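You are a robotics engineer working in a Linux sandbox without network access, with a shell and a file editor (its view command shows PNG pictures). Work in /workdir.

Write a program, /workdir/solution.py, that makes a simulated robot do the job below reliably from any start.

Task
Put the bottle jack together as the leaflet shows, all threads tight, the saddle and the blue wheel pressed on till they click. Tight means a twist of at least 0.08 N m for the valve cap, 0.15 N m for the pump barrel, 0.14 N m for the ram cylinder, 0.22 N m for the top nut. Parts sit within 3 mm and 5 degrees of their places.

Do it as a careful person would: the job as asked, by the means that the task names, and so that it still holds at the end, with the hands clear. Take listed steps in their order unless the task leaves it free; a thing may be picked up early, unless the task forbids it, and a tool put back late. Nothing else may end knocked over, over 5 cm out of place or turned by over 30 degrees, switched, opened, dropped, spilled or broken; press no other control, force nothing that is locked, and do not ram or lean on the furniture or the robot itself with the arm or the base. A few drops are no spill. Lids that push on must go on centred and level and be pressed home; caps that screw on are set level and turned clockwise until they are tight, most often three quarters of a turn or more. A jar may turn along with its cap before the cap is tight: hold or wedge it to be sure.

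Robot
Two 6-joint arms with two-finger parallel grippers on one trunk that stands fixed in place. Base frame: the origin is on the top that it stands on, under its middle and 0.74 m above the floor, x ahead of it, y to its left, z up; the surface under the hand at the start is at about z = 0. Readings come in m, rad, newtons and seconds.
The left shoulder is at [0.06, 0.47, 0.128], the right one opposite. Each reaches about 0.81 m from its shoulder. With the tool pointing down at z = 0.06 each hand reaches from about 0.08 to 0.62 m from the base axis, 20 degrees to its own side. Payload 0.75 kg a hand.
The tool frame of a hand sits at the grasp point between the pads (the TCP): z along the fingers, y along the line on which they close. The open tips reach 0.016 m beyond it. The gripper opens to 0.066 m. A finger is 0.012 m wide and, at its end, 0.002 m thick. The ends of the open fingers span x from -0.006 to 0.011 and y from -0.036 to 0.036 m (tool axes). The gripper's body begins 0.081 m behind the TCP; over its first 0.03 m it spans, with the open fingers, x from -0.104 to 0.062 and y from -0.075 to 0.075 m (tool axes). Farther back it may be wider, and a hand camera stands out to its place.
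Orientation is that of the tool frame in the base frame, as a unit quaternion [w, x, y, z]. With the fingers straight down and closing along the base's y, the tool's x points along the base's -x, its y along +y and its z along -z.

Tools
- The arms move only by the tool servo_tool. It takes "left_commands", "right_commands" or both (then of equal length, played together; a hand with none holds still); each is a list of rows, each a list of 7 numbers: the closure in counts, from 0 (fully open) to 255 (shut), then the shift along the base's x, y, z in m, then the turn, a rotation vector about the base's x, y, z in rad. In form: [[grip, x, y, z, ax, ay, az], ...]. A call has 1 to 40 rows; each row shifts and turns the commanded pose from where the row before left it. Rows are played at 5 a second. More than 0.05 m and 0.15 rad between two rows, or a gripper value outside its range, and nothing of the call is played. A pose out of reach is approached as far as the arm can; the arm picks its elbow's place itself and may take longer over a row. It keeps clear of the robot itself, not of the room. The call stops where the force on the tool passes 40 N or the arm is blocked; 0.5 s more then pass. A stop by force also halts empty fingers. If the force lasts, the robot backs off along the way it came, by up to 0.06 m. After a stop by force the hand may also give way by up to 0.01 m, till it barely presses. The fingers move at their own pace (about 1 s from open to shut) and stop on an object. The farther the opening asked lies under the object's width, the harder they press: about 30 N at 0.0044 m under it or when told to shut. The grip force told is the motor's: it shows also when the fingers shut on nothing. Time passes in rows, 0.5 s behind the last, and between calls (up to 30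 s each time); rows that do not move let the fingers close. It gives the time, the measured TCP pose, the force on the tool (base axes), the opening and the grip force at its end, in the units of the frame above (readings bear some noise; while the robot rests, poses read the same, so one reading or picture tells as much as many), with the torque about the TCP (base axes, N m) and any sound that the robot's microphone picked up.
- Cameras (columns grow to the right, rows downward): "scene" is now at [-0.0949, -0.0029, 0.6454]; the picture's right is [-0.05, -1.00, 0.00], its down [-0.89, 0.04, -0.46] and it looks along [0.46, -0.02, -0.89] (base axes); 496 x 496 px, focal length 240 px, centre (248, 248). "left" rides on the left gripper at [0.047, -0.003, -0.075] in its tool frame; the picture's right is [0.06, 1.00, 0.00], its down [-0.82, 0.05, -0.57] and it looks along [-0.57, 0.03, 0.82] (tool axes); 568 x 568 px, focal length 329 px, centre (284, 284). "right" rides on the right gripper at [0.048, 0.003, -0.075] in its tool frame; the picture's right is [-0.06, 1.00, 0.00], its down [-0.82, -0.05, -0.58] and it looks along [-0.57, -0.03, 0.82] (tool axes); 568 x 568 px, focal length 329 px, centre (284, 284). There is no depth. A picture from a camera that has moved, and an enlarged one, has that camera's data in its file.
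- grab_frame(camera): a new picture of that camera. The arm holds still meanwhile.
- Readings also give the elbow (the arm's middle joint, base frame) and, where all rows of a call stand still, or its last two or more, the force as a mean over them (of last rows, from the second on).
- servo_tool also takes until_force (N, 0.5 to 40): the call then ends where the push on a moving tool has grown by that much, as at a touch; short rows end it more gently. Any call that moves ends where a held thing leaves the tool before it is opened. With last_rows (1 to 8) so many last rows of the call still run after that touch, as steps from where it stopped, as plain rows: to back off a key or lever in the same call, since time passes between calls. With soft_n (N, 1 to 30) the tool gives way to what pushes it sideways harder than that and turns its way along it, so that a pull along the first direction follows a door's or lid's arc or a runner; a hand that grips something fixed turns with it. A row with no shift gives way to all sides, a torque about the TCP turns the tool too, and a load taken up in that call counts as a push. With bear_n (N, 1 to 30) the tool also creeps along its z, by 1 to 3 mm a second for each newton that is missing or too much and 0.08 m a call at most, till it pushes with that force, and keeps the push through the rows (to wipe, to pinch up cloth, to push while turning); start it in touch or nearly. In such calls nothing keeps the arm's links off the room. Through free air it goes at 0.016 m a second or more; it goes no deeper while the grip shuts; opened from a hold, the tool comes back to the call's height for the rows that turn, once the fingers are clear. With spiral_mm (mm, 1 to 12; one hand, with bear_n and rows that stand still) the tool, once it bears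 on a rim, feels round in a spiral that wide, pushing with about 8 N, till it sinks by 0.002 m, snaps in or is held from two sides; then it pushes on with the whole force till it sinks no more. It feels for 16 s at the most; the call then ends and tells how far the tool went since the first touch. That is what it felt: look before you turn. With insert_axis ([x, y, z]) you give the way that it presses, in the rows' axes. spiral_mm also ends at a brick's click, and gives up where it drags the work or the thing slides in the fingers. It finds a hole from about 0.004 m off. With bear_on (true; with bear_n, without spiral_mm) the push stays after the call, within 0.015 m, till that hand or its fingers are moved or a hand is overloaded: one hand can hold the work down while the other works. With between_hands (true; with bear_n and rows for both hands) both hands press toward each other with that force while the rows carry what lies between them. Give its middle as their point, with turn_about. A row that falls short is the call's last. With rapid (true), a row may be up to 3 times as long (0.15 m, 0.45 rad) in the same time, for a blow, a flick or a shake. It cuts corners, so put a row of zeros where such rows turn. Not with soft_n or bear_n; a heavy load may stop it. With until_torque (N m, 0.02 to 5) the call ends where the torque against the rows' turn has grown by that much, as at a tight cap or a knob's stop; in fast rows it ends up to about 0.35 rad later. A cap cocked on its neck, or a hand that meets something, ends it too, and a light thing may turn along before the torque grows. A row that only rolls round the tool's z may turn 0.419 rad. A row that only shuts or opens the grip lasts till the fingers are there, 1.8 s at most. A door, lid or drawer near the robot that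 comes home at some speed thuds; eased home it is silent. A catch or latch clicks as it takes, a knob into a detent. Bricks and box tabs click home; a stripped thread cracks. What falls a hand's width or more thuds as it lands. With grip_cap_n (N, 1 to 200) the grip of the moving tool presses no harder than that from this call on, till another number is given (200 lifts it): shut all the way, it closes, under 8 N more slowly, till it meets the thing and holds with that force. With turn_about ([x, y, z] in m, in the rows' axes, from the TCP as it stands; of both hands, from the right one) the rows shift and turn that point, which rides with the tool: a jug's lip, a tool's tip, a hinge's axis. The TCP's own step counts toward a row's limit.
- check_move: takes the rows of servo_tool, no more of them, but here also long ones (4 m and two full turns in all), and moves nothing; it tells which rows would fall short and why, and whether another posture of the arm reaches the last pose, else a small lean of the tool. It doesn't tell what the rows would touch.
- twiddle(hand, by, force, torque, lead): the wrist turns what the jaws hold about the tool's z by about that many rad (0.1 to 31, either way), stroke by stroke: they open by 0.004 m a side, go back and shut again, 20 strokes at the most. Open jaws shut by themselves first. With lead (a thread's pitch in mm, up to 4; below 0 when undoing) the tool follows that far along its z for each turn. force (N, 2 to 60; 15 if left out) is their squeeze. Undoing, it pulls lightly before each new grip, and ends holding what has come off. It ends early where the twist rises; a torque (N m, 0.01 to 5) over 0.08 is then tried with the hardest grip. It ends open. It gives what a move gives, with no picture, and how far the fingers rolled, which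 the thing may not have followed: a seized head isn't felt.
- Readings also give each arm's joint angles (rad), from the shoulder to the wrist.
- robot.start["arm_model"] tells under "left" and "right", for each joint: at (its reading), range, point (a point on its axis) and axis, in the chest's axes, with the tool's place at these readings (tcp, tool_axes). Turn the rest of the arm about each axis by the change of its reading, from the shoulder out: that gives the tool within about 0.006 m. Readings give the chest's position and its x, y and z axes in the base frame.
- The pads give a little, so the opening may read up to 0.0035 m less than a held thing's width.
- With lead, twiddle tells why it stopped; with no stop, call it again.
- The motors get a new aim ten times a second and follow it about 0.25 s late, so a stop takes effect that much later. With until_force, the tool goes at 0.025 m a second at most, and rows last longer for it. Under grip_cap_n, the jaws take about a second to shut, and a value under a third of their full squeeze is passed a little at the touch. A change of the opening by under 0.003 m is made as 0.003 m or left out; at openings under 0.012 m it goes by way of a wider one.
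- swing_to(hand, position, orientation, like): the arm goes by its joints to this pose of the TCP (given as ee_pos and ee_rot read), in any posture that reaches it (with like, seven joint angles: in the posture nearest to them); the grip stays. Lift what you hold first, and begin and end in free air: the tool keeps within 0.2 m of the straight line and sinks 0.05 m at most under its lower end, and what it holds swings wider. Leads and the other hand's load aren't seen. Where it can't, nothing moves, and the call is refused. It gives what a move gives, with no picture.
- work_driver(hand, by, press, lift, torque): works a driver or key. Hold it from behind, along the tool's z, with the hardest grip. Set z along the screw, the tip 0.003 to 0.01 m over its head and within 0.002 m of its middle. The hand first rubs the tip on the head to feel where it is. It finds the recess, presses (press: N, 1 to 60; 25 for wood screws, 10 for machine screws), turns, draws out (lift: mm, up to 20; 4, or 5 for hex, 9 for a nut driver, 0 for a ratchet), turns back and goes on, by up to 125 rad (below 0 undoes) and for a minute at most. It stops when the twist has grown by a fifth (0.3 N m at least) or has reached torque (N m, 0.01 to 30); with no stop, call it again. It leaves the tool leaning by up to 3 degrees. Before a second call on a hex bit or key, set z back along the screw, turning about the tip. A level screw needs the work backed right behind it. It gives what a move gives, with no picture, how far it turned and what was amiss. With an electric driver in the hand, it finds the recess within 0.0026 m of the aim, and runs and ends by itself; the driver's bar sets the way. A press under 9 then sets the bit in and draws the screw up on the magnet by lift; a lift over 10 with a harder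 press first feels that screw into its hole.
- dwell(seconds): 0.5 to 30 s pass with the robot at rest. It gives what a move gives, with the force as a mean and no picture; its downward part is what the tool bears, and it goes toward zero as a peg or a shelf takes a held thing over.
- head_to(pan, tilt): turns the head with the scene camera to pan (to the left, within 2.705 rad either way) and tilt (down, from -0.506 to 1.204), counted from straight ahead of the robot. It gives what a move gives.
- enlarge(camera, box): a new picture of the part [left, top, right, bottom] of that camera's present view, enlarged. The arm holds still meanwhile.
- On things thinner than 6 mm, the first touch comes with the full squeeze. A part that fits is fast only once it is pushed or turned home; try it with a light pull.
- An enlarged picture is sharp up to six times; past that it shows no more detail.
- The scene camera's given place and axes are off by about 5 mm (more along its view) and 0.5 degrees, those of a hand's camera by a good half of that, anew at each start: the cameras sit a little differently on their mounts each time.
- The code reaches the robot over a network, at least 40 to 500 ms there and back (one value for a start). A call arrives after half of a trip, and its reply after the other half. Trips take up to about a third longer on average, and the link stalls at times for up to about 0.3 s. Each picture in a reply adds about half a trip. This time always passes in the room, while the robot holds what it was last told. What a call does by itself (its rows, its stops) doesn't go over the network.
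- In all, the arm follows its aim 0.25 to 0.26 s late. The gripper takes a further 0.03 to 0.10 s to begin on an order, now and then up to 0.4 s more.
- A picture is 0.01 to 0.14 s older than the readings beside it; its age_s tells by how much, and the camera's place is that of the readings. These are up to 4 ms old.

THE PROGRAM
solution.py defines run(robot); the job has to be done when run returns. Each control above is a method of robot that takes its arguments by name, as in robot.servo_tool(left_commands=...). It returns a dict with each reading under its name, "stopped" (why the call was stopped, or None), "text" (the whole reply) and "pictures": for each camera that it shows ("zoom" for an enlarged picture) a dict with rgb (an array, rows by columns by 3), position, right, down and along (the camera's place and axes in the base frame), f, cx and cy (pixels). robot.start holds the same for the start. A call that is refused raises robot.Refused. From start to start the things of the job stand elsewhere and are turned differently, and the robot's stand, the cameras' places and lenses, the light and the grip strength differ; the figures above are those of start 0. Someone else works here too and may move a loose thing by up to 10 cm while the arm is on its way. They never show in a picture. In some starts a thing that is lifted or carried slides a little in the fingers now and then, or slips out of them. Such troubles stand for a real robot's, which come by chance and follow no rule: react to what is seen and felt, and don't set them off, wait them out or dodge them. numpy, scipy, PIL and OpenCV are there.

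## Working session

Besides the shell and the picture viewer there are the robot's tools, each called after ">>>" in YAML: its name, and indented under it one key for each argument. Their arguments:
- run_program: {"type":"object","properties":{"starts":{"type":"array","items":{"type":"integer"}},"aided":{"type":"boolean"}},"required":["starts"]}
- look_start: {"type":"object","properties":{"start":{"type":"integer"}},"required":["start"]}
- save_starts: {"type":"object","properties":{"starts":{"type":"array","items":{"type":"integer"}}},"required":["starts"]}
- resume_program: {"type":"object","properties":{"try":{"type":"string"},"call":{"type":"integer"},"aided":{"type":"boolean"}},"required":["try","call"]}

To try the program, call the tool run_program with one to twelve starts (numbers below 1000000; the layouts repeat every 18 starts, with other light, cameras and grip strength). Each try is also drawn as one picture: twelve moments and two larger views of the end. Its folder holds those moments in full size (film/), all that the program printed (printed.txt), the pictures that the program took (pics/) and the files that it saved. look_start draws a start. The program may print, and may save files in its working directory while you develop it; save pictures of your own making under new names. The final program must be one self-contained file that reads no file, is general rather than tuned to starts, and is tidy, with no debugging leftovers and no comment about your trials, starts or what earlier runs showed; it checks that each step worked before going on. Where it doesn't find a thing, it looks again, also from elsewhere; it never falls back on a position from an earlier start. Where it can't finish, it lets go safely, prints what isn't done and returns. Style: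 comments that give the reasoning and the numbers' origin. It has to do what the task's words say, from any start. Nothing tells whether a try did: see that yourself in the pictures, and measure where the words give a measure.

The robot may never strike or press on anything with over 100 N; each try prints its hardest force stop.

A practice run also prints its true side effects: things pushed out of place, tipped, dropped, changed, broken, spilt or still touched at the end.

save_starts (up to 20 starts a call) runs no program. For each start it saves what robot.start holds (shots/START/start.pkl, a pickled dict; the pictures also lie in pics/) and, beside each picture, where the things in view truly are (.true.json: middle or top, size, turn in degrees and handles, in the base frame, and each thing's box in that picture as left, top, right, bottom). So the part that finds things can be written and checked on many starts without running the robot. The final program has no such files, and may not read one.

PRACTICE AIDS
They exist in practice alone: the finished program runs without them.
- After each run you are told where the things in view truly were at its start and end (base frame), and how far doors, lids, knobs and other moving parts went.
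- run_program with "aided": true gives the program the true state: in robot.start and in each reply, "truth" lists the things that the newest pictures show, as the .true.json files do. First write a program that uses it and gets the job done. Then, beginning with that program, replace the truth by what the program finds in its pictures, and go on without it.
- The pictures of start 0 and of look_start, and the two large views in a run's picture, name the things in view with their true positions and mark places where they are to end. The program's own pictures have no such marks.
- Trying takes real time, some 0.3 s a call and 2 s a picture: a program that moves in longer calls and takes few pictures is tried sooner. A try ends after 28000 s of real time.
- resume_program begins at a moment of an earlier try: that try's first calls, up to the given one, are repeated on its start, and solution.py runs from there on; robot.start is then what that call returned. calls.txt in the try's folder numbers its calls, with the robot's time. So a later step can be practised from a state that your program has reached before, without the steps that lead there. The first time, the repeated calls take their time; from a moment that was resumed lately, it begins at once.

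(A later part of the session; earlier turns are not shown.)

View /tmp/a.png

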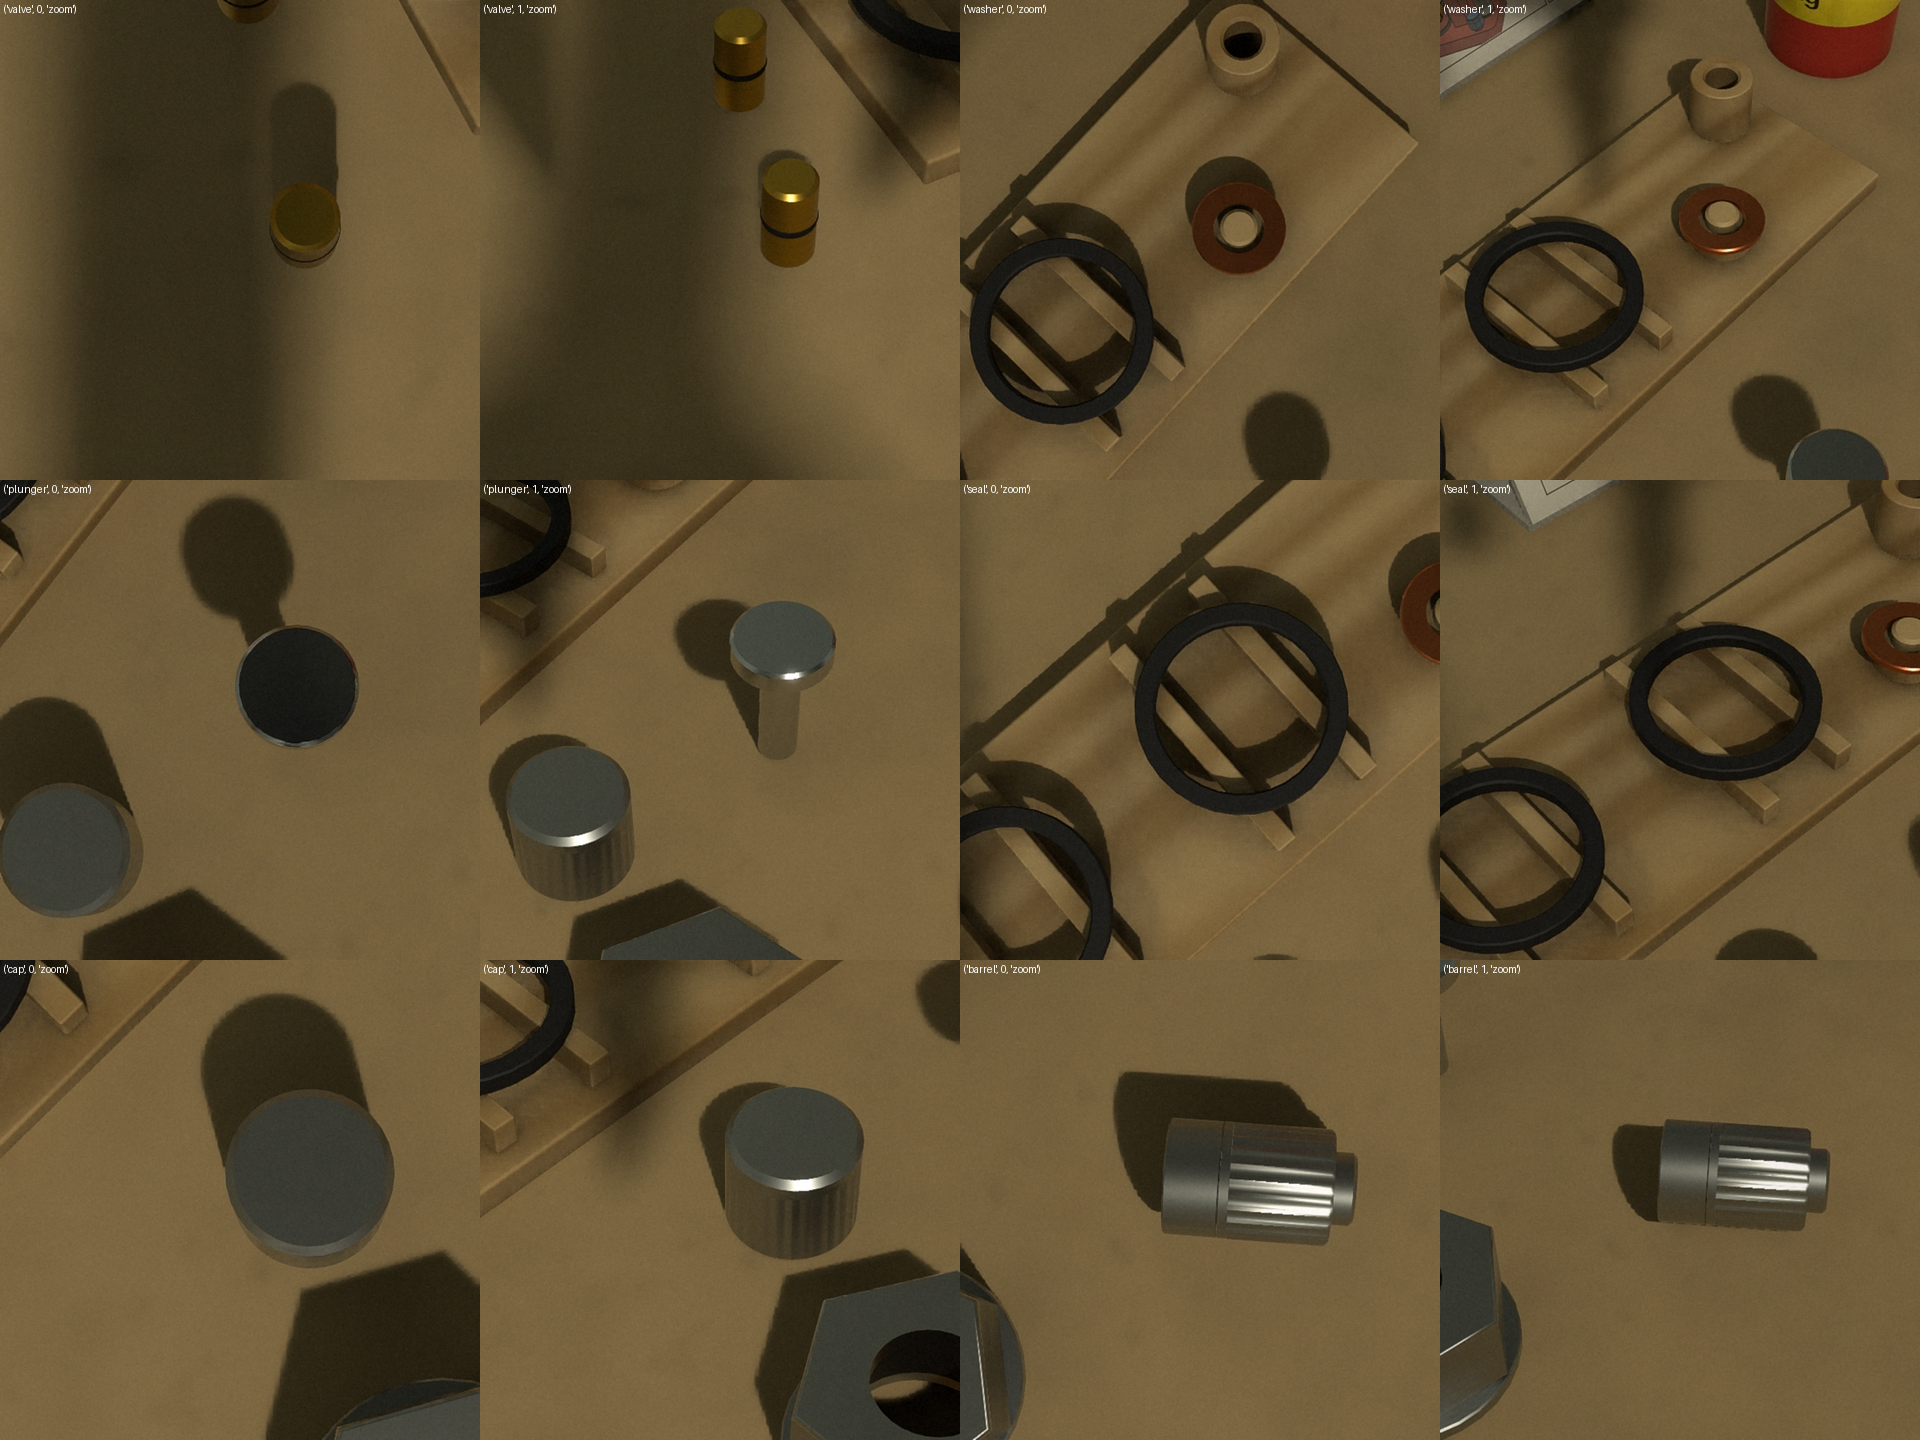

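View /tmp/b.png

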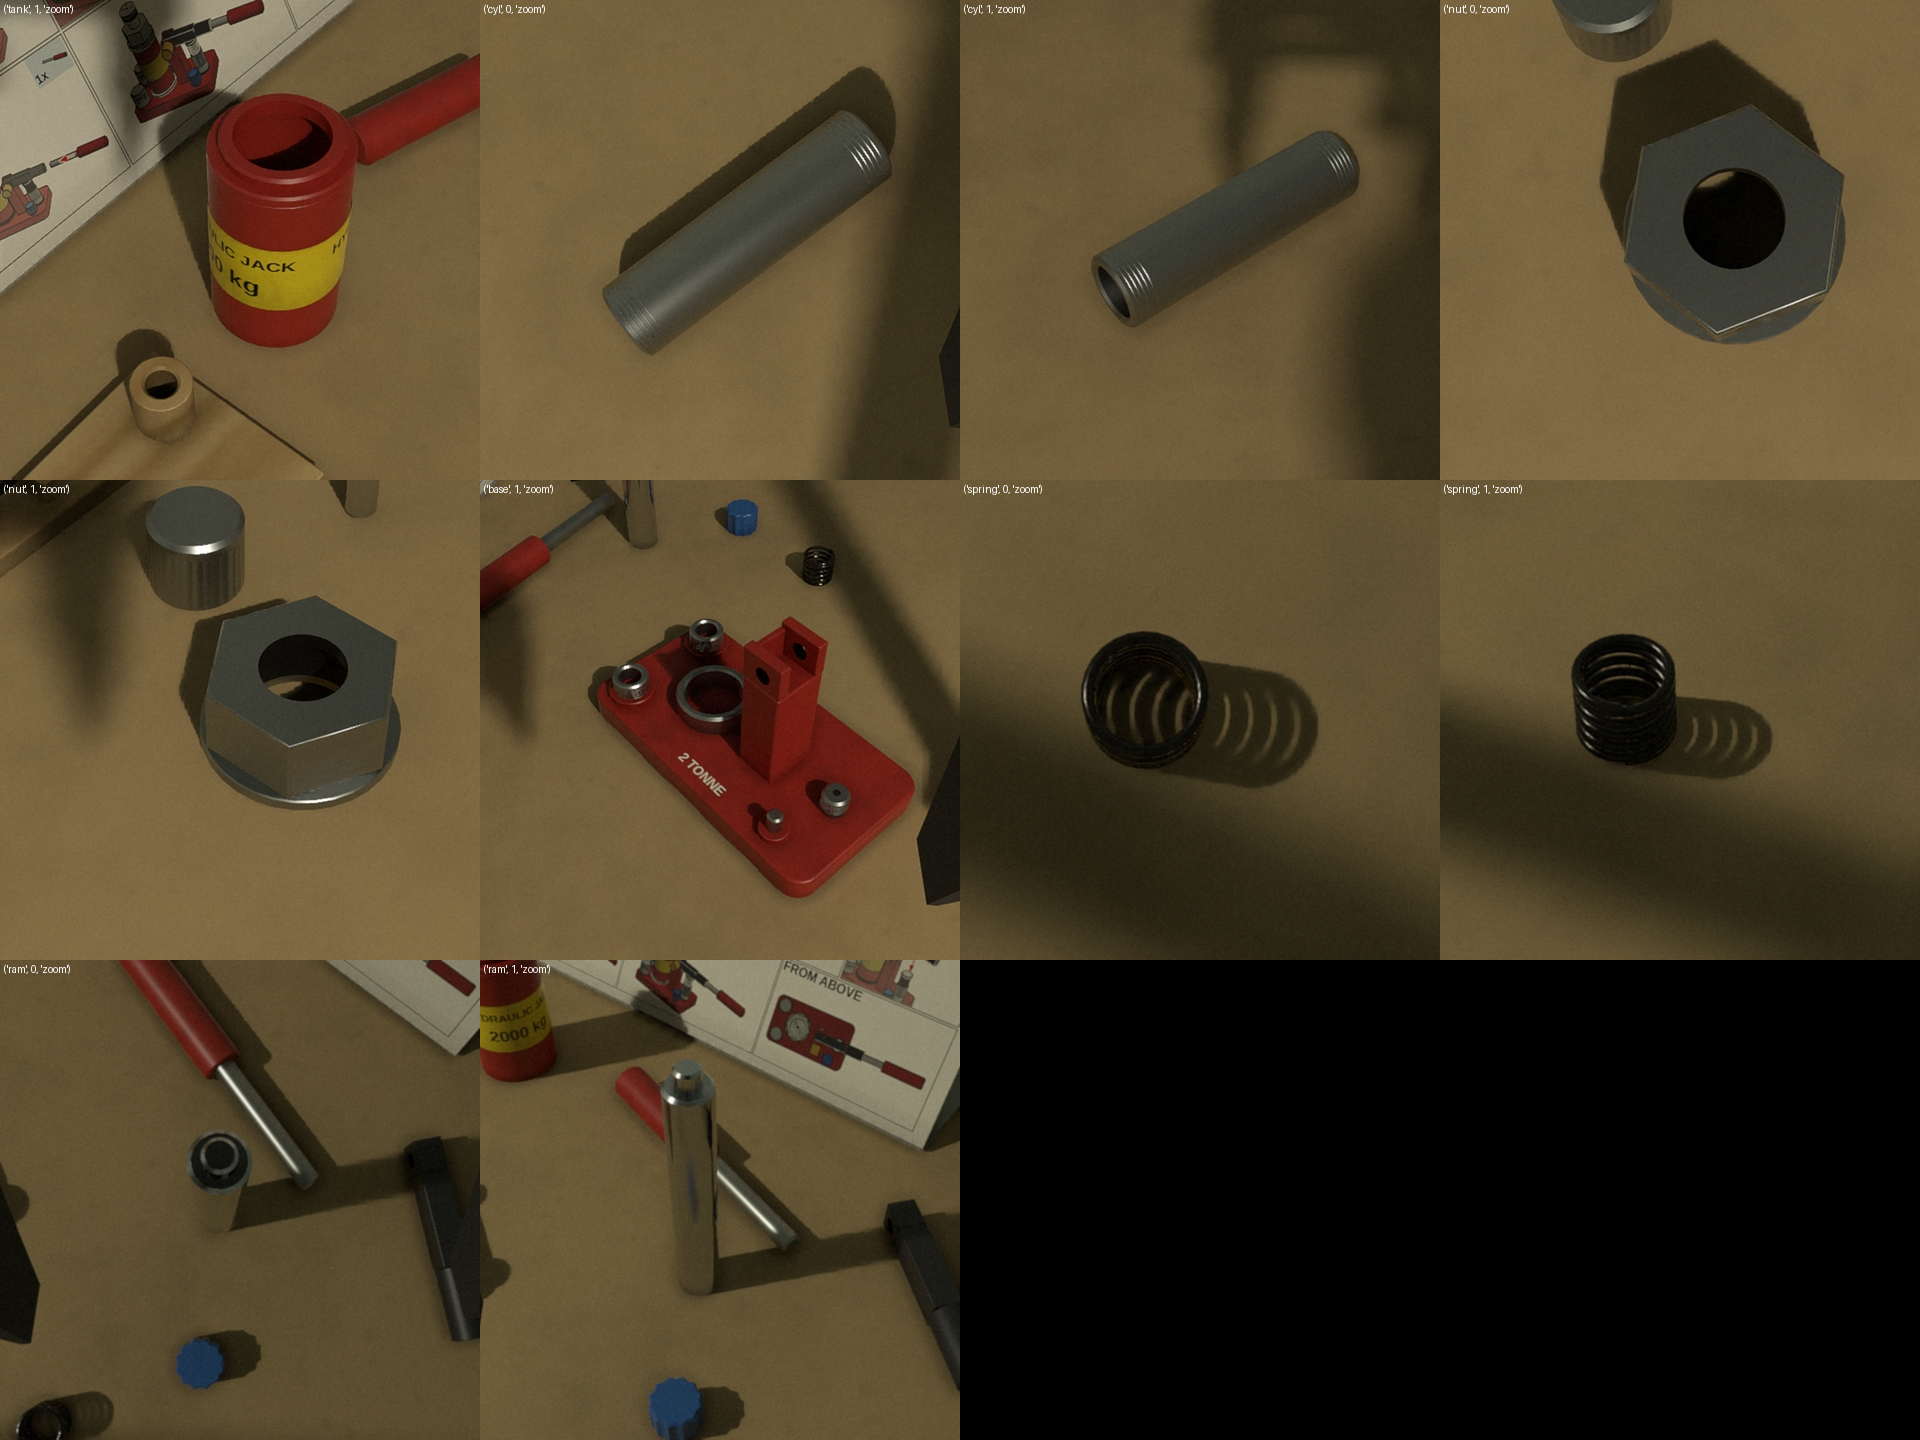

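View /tmp/c.png

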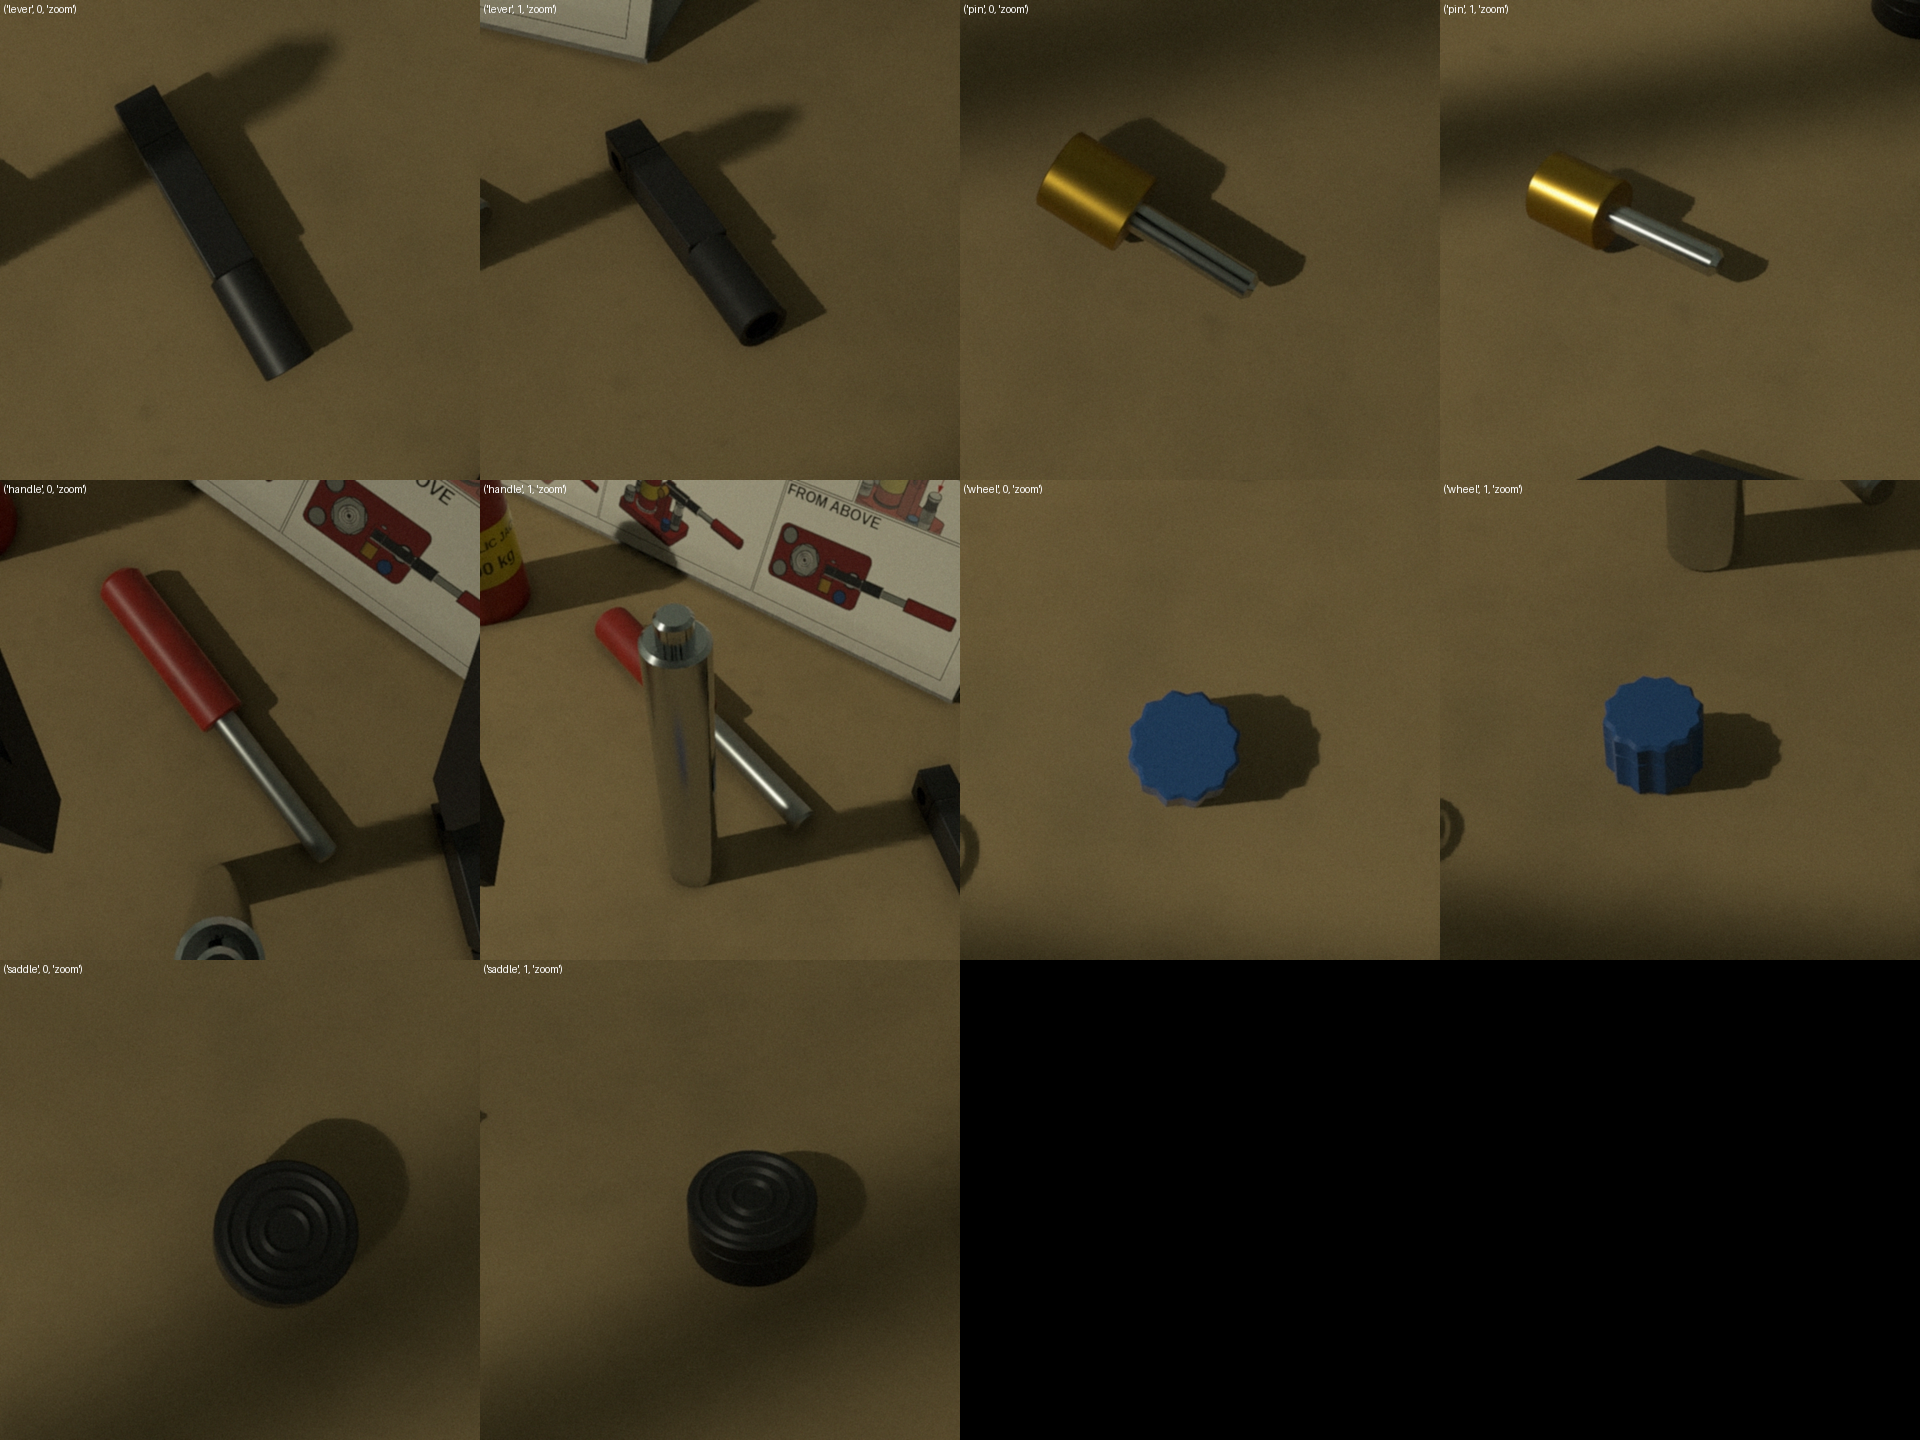

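```bash
cd /workdir
cat > solution.py <<'EOF'
import numpy as np, pickle, os, sys, time
from scipy.spatial.transform import Rotation as R
def q(Rm):
    x=Rm.as_quat(); return [x[3],x[0],x[1],x[2]]
D=R.from_quat([0,1,0,0])
def ik_ok(hand,p,Rm):
    s=1 if hand=='right' else -1
    w=p-0.1997*Rm.apply([0,0,1])-np.array([0.06,-s*0.47,0.128])
    d=np.linalg.norm(w)
    if d>0.595 or d<0.25: return False
    az=np.arctan2(w[1],w[0]); a=np.arctan2(np.hypot(w[0],w[1]),w[2])
    f=a+np.arccos((0.09+d*d-0.3059**2)/(0.6*d))
    M=(R.from_rotvec([0,0,az])*R.from_rotvec([0,f,0])).inv()*Rm
    e=M.as_euler('ZYZ')
    return 0.3<e[1]<2.1 and abs(e[0])<1.2 and abs(e[2])<2.9
def run(robot):
    log=[]
    rng=np.random.default_rng(1)
    base=[t for t in robot.start['truth'] if t['name']=='jack base'][0]
    c=np.array(base['centre']); c[2]=0.03
    robot.swing_to(hand='right',position=[0.25,-0.45,0.28],orientation=[0,0,1,0])
    robot.swing_to(hand='left',position=[0.25,0.45,0.28],orientation=[0,0,1,0])
    def zoom(cam,pic,half):
        d=c-pic['position']
        u=pic['cx']+pic['f']*(d@pic['right'])/(d@pic['along']); v=pic['cy']+pic['f']*(d@pic['down'])/(d@pic['along'])
        h=int(min(pic['cx'],pic['f']*half/np.linalg.norm(d)+(20 if cam!='scene' else 3)))
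        u=int(np.clip(u,h,2*pic['cx']-h)); v=int(np.clip(v,h,2*pic['cy']-h))
        return robot.enlarge(camera=cam,box=[u-h,v-h,u+h,v+h])['pictures']['zoom']
    r=robot.grab_frame(camera='scene')
    log.append(dict(cam='scene',pic=zoom('scene',r['pictures']['scene'],0.11),base=base))
    for hand in ('left','right'):
        sy=0.47 if hand=='left' else -0.47
        n=0
        while n<24:
            yaw=rng.uniform(-np.pi,np.pi); 
            Rm=R.from_rotvec(np.append(rng.normal(0,0.3,2),0))*R.from_rotvec([0,0,yaw])*D
            dist=rng.uniform(0.24,0.45)
            cam=c-dist*Rm.apply([-0.45+rng.normal(0,.1),rng.normal(0,.1),0.89])
            p=cam-Rm.apply([0.047,0,-0.075])
            if p[2]<0.17 or p[0]>0.38 or np.hypot(p[0],p[1])<0.17 or not ik_ok(hand,p,Rm): continue
            try: r=robot.swing_to(hand=hand,position=p.tolist(),orientation=q(Rm))
            except robot.Refused as e: print('refused',e); continue
            n+=1
            errs=[]
            for it in range(3 if n%4==0 else 0):
                e=p-np.array(r[hand+'_ee_pos']); w=r[hand+'_ee_rot']; er=(Rm*R.from_quat([*w[1:],w[0]]).inv()).as_rotvec()
                errs.append((np.round(e*1000,1).tolist(),np.round(np.degrees(er),1).tolist()))
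                r=robot.servo_tool(**{hand+'_commands':[[0,*e,*er]]})
            if errs:
                e=p-np.array(r[hand+'_ee_pos']); print(errs,np.round(e*1000,1))
            r=robot.dwell(seconds=0.5)
            g=robot.grab_frame(camera=hand)['pictures'][hand]
            r.pop('truth',None)
            log.append(dict(cam=hand,full=g,pic=zoom(hand,g,0.1),r=r))
        robot.swing_to(hand=hand,position=[0.25,sy*0.95,0.28],orientation=[0,0,1,0])
    print(r)
    pickle.dump(log,open('log.pkl','wb'))
EOF
```

```text
(no output)
```

>>> run_program:
  starts: [7,3]
  aided: true

```text
start 7: the program ran to its end; ended at 325 s after 234 calls; force stops 0; side effects: none; picture: runs/006_start7/film.png
truly, at the start (base frame, m): jack base middle [0.235, 0.009, 0.051], turned -90.0 degrees; check valve middle [0.208, -0.243, 0.012], turned -177.0 degrees; copper washer middle [0.343, 0.158, 0.017], turned -91.0 degrees; return spring middle [0.441, -0.229, 0.01], turned -162.0 degrees; pump plunger middle [0.328, -0.07, 0.021], turned 6.0 degrees; tank seal middle [0.363, 0.296, 0.019], turned -91.0 degrees; tank seal middle [0.362, 0.216, 0.019], turned -91.0 degrees; jack ram middle [0.393, -0.21, 0.073], turned -112.0 degrees; oil tank middle [0.473, 0.281, 0.045], turned -148.0 degrees; pump lever middle [0.36, 0.039, 0.009], turned 16.0 degrees; pivot pin middle [0.327, -0.153, 0.01], turned 114.0 degrees; jack handle middle [0.075, -0.26, 0.011], turned -167.0 degrees; valve cap middle [0.17, 0.351, 0.013], turned 36.0 degrees; valve cap middle [0.254, 0.422, 0.013], turned -14.0 degrees; pump barrel middle [0.105, -0.063, 0.013], turned 46.0 degrees; ram cylinder middle [0.189, 0.236, 0.015], turned -14.0 degrees
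truly, at the end (base frame, m): jack base middle [0.235, 0.009, 0.051], turned -90.0 degrees; check valve middle [0.138, 0.005, 0.012], turned 72.0 degrees; check valve middle [0.208, -0.243, 0.012], turned -177.0 degrees; copper washer middle [0.343, 0.158, 0.017], turned -91.0 degrees; pump plunger middle [0.328, -0.07, 0.021], turned 6.0 degrees; tank seal middle [0.363, 0.296, 0.019], turned -91.0 degrees; tank seal middle [0.362, 0.216, 0.019], turned -91.0 degrees; jack ram middle [0.393, -0.21, 0.073], turned -112.0 degrees; oil tank middle [0.473, 0.281, 0.045], turned -148.0 degrees; pump lever middle [0.36, 0.039, 0.009], turned 16.0 degrees; pivot pin middle [0.327, -0.153, 0.01], turned 114.0 degrees; jack handle middle [0.075, -0.26, 0.011], turned -167.0 degrees; valve cap middle [0.17, 0.351, 0.013], turned 36.0 degrees; valve cap middle [0.254, 0.422, 0.013], turned -14.0 degrees; pump barrel middle [0.105, -0.063, 0.013], turned 46.0 degrees; ram cylinder middle [0.189, 0.236, 0.015], turned -14.0 degrees
0.8], [0.5, -0.0, -0.4]), ([-1.3, -2.3, 2.0], [-0.0, 0.0, 0.1])] [-0.1  0.2  6.9]
[([-1.6, 1.8, 2.0], [0.6, -0.2, 0.3]), ([0.2, -0.5, 2.3], [0.3, -0.0, 0.0]), ([0.7, -0.1, 2.5], [0.4, -0.2, -0.0])] [ 1.3 -0.6  1.8]
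[([-3.6, -2.3, 7.6], [0.3, -1.0, -0.5]), ([0.6, 1.4, 0.6], [0.4, -0.3, 0.4]), ([0.5, 1.3, 0.1], [0.2, -0.1, 0.5])] [ 0.7  0.9 -0.1]
[([1.9, -0.0, 6.8], [0.9, -0.7, 0.3]), ([-1.3, -0.1, 2.5], [0.3, -0.2, -0.3]), ([-2.7, -0.3, 2.1], [0.1, -0.1, 0.2])] [-2.6 -0.5  2. ]
[([-1.5, 0.9, 5.4], [0.7, -0.3, 0.0]), ([-0.7, 0.1, 5.3], [0.5, -0.3, 0.2]), ([0.7, 0.3, 5.6], [0.7, 0.0, -0.0])] [ 1.4 -0.1  4.1]
[([0.5, -1.7, 9.1], [1.3, -0.8, -0.2]), ([-1.3, 0.8, 2.0], [0.4, 0.0, 0.2]), ([-0.4, 0.7, 0.8], [0.3, 0.3, 0.1])] [-0.   0.3  0.3]
{'stopped': None, 'text': 'clock: 320.9\nleft_ee_pos: [0.2497, 0.4467, 0.2769]\nleft_ee_rot: [-0.004, -0.003, 1.0, -0.001]\nleft_force: [0.7, 0.8, -0.4]\nleft_mean force: [0.06, -0.06, -0.21]\nleft_moment: [0.03, 0.01, -0.01]\nleft_width: 0.0659\nleft_grasp_force: 0.2\nleft_joint angles: [0.12, -0.534, 0.0, 1.902, 0.003, 1.78, 0.124]\nleft_elbow: [-0.0398, 0.4819, 0.4169]\nright_ee_pos: [0.2073, -0.1257, 0.2445]\nright_ee_rot: [-0.13, 0.796, -0.572, 0.148]\nright_force: [0.6, 2.8, -0.4]\nright_mean force: [0.73, 2.69, -0.95]\nright_moment: [-0.07, 0.0, -0.03]\nright_width: 0.0659\nright_grasp_force: 0.0\nright_joint angles: [1.365, -0.051, 0.0, 1.628, -0.382, 1.45, -0.506]\nright_elbow: [0.0689, -0.4271, 0.431]\nchest position: [-0.0001, 0.0001, 0.128]\nchest axes: [[1.0, 0.0, 0.0], [0.0, 1.0, 0.0], [0.0, 0.0, 1.0]]\nhead pan, tilt: [0.054, 1.115]', 'clock': 320.9, 'left_ee_pos': [0.2497, 0.4467, 0.2769], 'left_ee_rot': [-0.004, -0.003, 1.0, -0.001], 'left_force': [0.7, 0.8, -0.4], 'left_mean force': [0.06, -0.06, -0.21], 'left_moment': [0.03, 0.01, -0.01], 'left_width': 0.0659, 'left_grasp_force': 0.2, 'left_joint angles': [0.12, -0.534, 0.0, 1.902, 0.003, 1.78, 0.124], 'left_elbow': [-0.0398, 0.4819, 0.4169], 'right_ee_pos': [0.2073, -0.1257, 0.2445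], 'right_ee_rot': [-0.13, 0.796, -0.572, 0.148], 'right_force': [0.6, 2.8, -0.4], 'right_mean force': [0.73, 2.69, -0.95], 'right_moment': [-0.07, 0.0, -0.03], 'right_width': 0.0659, 'right_grasp_force': 0.0, 'right_joint angles': [1.365, -0.051, 0.0, 1.628, -0.382, 1.45, -0.506], 'right_elbow': [0.0689, -0.4271, 0.431], 'chest position': [-0.0001, 0.0001, 0.128], 'chest axes': [[1.0, 0.0, 0.0], [0.0, 1.0, 0.0], [0.0, 0.0, 1.0]], 'head pan, tilt': [0.054, 1.115], 'pictures': {}}

start 3: the program ran to its end; ended at 221 s after 234 calls; force stops 0; side effects: none; picture: runs/006_start3/film.png
truly, at the start (base frame, m): jack base middle [0.279, 0.058, 0.051], turned -90.0 degrees; check valve middle [0.366, 0.176, 0.012], turned -30.0 degrees; copper washer middle [0.428, 0.322, 0.017], turned -96.0 degrees; return spring middle [0.36, -0.166, 0.01], turned -20.0 degrees; pump plunger middle [0.474, 0.128, 0.021], turned -127.0 degrees; tank seal middle [0.461, 0.458, 0.019], turned -96.0 degrees; tank seal middle [0.452, 0.378, 0.019], turned -96.0 degrees; jack ram middle [0.52, -0.152, 0.073], turned -67.0 degrees; oil tank middle [0.351, 0.475, 0.045], turned -175.0 degrees; pump lever middle [0.332, -0.095, 0.009], turned -26.0 degrees; pivot pin middle [0.462, 0.024, 0.01], turned 169.0 degrees; jack handle middle [0.338, -0.255, 0.011], turned 33.0 degrees; valve cap middle [0.312, 0.394, 0.013], turned 166.0 degrees; valve cap middle [0.265, 0.199, 0.013], turned 84.0 degrees; pump barrel middle [0.449, -0.07, 0.013], turned -138.0 degrees; ram cylinder middle [0.118, 0.239, 0.015], turned 104.0 degrees
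truly, at the end (base frame, m): jack base middle [0.279, 0.058, 0.051], turned -90.0 degrees; check valve middle [0.366, 0.176, 0.012], turned -30.0 degrees; return spring middle [0.36, -0.166, 0.01], turned -20.0 degrees; pump plunger middle [0.474, 0.128, 0.021], turned -127.0 degrees; tank seal middle [0.461, 0.458, 0.019], turned -96.0 degrees; tank seal middle [0.452, 0.378, 0.019], turned -96.0 degrees; jack ram middle [0.52, -0.152, 0.073], turned -67.0 degrees; oil tank middle [0.351, 0.475, 0.045], turned -175.0 degrees; pump lever middle [0.332, -0.095, 0.009], turned -26.0 degrees; pivot pin middle [0.462, 0.024, 0.01], turned 169.0 degrees; jack handle middle [0.338, -0.255, 0.011], turned 33.0 degrees; valve cap middle [0.312, 0.394, 0.013], turned 166.0 degrees; valve cap middle [0.265, 0.199, 0.013], turned 84.0 degrees; pump barrel middle [0.449, -0.07, 0.013], turned -138.0 degrees; ram cylinder middle [0.118, 0.239, 0.015], turned 104.0 degrees; top nut middle [0.214, 0.294, 0.013], turned -81.0 degrees
.1, 2.7], [0.2, 0.2, -0.0]), ([-1.1, -1.7, 0.4], [-0.0, 0.2, -0.0])] [-1.1 -1.7  0.2]
[([1.0, 1.5, 9.8], [0.9, -0.8, 0.2]), ([-0.3, 0.4, 4.5], [0.6, -0.3, -0.1]), ([-1.8, -0.8, 1.8], [0.2, 0.3, -0.1])] [ 0.2 -1.8  1.7]
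[([-1.0, 0.8, 3.3], [0.6, -0.2, 0.0]), ([-0.7, 0.5, 3.5], [0.5, -0.4, 0.1]), ([-0.0, -0.5, 4.3], [0.2, -0.4, 0.2])] [ 0.9 -0.4  4.2]
[([0.9, -1.6, 14.8], [1.7, -1.0, 0.3]), ([-0.5, 1.1, 1.3], [0.3, -0.2, -0.3]), ([-0.6, 0.7, 0.8], [0.0, -0.1, -0.2])] [-0.7  0.7 -0. ]
[([0.7, -0.9, 10.9], [1.3, -0.6, 0.2]), ([-0.9, -0.9, 1.5], [0.3, -0.1, -0.1]), ([-1.0, -1.1, 1.2], [0.2, -0.1, -0.2])] [-1.8 -2.6  3.1]
[([-3.2, -3.4, 11.3], [1.2, -1.0, 0.3]), ([-0.1, 0.8, 4.1], [0.8, -0.6, 0.2]), ([1.0, 0.3, -0.2], [0.4, 0.1, -0.2])] [ 0.8 -1.3 -3.8]
{'stopped': None, 'text': 'clock: 218.6\nleft_ee_pos: [0.2495, 0.4471, 0.2773]\nleft_ee_rot: [-0.004, 0.001, 1.0, -0.001]\nleft_force: [-0.9, 0.8, 0.7]\nleft_mean force: [0.24, -0.11, 0.06]\nleft_moment: [0.01, 0.01, -0.02]\nleft_width: 0.0659\nleft_grasp_force: 0.0\nleft_joint angles: [0.119, -0.532, 0.0, 1.901, 0.002, 1.784, 0.117]\nleft_elbow: [-0.04, 0.4821, 0.4169]\nright_ee_pos: [0.2958, -0.1401, 0.3266]\nright_ee_rot: [-0.063, 0.828, -0.555, 0.044]\nright_force: [4.2, 6.0, 4.1]\nright_mean force: [3.99, 6.47, 4.12]\nright_moment: [-0.16, 0.05, 0.0]\nright_width: 0.0659\nright_grasp_force: 0.0\nright_joint angles: [0.995, 0.136, 0.0, 1.072, -0.094, 1.808, -0.993]\nright_elbow: [0.114, -0.386, 0.4172]\nchest position: [-0.0001, 0.0, 0.1281]\nchest axes: [[1.0, 0.0, 0.0], [0.0, 1.0, 0.0], [0.0, 0.0, 1.0]]\nhead pan, tilt: [0.187, 1.011]', 'clock': 218.6, 'left_ee_pos': [0.2495, 0.4471, 0.2773], 'left_ee_rot': [-0.004, 0.001, 1.0, -0.001], 'left_force': [-0.9, 0.8, 0.7], 'left_mean force': [0.24, -0.11, 0.06], 'left_moment': [0.01, 0.01, -0.02], 'left_width': 0.0659, 'left_grasp_force': 0.0, 'left_joint angles': [0.119, -0.532, 0.0, 1.901, 0.002, 1.784, 0.117], 'left_elbow': [-0.04, 0.4821, 0.4169], 'right_ee_pos': [0.2958, -0.1401, 0.3266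], 'right_ee_rot': [-0.063, 0.828, -0.555, 0.044], 'right_force': [4.2, 6.0, 4.1], 'right_mean force': [3.99, 6.47, 4.12], 'right_moment': [-0.16, 0.05, 0.0], 'right_width': 0.0659, 'right_grasp_force': 0.0, 'right_joint angles': [0.995, 0.136, 0.0, 1.072, -0.094, 1.808, -0.993], 'right_elbow': [0.114, -0.386, 0.4172], 'chest position': [-0.0001, 0.0, 0.1281], 'chest axes': [[1.0, 0.0, 0.0], [0.0, 1.0, 0.0], [0.0, 0.0, 1.0]], 'head pan, tilt': [0.187, 1.011], 'pictures': {}}
```

```bash
cd /workdir; ls runs; head -14 runs/*start7/printed.txt | cut -c1-300
```

```text
002_start1
003_start0
004_start0
005_start0
006_start3
006_start7
[([-2.1, 1.4, 7.8], [-1.0, -0.7, -0.1]), ([0.3, -1.1, 0.6], [-0.2, -0.1, -0.1]), ([1.0, -1.1, 0.4], [-0.1, -0.0, -0.1])] [ 1.1 -1.1  0.3]
[([0.6, -1.5, 5.8], [-0.8, -0.6, 0.5]), ([-1.2, -0.1, 0.4], [-0.3, 0.2, -0.2]), ([0.5, 0.5, 0.2], [-0.3, 0.2, -0.2])] [1.1 1.1 0.5]
[([1.8, -1.2, 7.0], [-0.8, -0.6, -0.4]), ([0.7, 0.1, 2.0], [-0.4, -0.2, 0.1]), ([0.3, 0.3, 1.7], [-0.3, -0.1, 0.2])] [-0.7  0.1  0.9]
[([2.1, -1.7, 7.2], [-1.0, -0.5, -0.0]), ([0.1, 0.7, 0.5], [0.0, -0.2, 0.1]), ([-0.1, 1.1, -0.4], [0.1, -0.1, 0.2])] [-1.3  0.5 -1.2]
[([-1.4, -0.4, 4.6], [-0.8, -0.2, 0.4]), ([-1.2, 0.5, 6.7], [-0.8, -0.4, -0.5]), ([-0.0, -0.5, 3.9], [-0.5, -0.3, -0.3])] [ 1.  -0.2  0.9]
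[([-1.4, -0.8, 7.7], [-1.1, -0.5, 0.1]), ([-0.1, 1.2, 3.7], [-0.5, -0.1, -0.0]), ([0.1, 1.3, 3.2], [-0.5, 0.1, 0.1])] [-0.1  1.8  2.5]
[([1.0, 2.7, 8.1], [0.9, -0.6, 0.6]), ([-0.8, -0.7, 0.8], [0.5, -0.0, -0.4]), ([-1.3, -2.3, 2.0], [-0.0, 0.0, 0.1])] [-0.1  0.2  6.9]
[([-1.6, 1.8, 2.0], [0.6, -0.2, 0.3]), ([0.2, -0.5, 2.3], [0.3, -0.0, 0.0]), ([0.7, -0.1, 2.5], [0.4, -0.2, -0.0])] [ 1.3 -0.6  1.8]
[([-3.6, -2.3, 7.6], [0.3, -1.0, -0.5]), ([0.6, 1.4, 0.6], [0.4, -0.3, 0.4]), ([0.5, 1.3, 0.1], [0.2, -0.1, 0.5])] [ 0.7  0.9 -0.1]
[([1.9, -0.0, 6.8], [0.9, -0.7, 0.3]), ([-1.3, -0.1, 2.5], [0.3, -0.2, -0.3]), ([-2.7, -0.3, 2.1], [0.1, -0.1, 0.2])] [-2.6 -0.5  2. ]
[([-1.5, 0.9, 5.4], [0.7, -0.3, 0.0]), ([-0.7, 0.1, 5.3], [0.5, -0.3, 0.2]), ([0.7, 0.3, 5.6], [0.7, 0.0, -0.0])] [ 1.4 -0.1  4.1]
[([0.5, -1.7, 9.1], [1.3, -0.8, -0.2]), ([-1.3, 0.8, 2.0], [0.4, 0.0, 0.2]), ([-0.4, 0.7, 0.8], [0.3, 0.3, 0.1])] [-0.   0.3  0.3]
{'stopped': None, 'text': 'clock: 320.9\nleft_ee_pos: [0.2497, 0.4467, 0.2769]\nleft_ee_rot: [-0.004, -0.003, 1.0, -0.001]\nleft_force: [0.7, 0.8, -0.4]\nleft_mean force: [0.06, -0.06, -0.21]\nleft_moment: [0.03, 0.01, -0.01]\nleft_width: 0.0659\nleft_grasp_force: 0.2\nleft_joint angles: [0.12, -0.5
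```

```bash
cd /workdir; cat > /tmp/m.py <<'EOF'
import pickle,numpy as np
from PIL import Image, ImageDraw
log=pickle.load(open('runs/006_start3/log.pkl','rb'))
W=Image.new('RGB',(568*3,568*2))
for i,k in enumerate([1,4,9,27,33,40]):
    im=Image.fromarray(log[k]['pic']['rgb']); ImageDraw.Draw(im).text((3,3),str(k)); W.paste(im,(568*(i%3),568*(i//3)))
W.save('/tmp/a.png')
print({k:v for k,v in log[1]['pic'].items() if k!='rgb'},{k:v for k,v in log[1]['full'].items() if k!='rgb'})
EOF
python3 /tmp/m.py; pip list 2>/dev/null | head -40; which gcc g++
```

```text
{'position': array([0.1703, 0.2083, 0.3047]), 'right': array([0.8394, 0.5351, 0.0949]), 'down': array([ 0.3543, -0.6712,  0.6511]), 'along': array([ 0.4121, -0.5129, -0.7531]), 'f': 785.4, 'cx': 322.2, 'cy': 379.5, 'age_s': 0.042} {'position': array([0.1703, 0.2083, 0.3047]), 'right': array([0.8394, 0.5351, 0.0949]), 'down': array([ 0.3544, -0.6713,  0.651 ]), 'along': array([ 0.4121, -0.5128, -0.7532]), 'f': 329.1, 'cx': 284.0, 'cy': 284.0, 'age_s': 0.036}which: no gcc in (/usr/local/sbin:/usr/local/bin:/usr/sbin:/usr/bin:/sbin:/bin)
which: no g++ in (/usr/local/sbin:/usr/local/bin:/usr/sbin:/usr/bin:/sbin:/bin)
```

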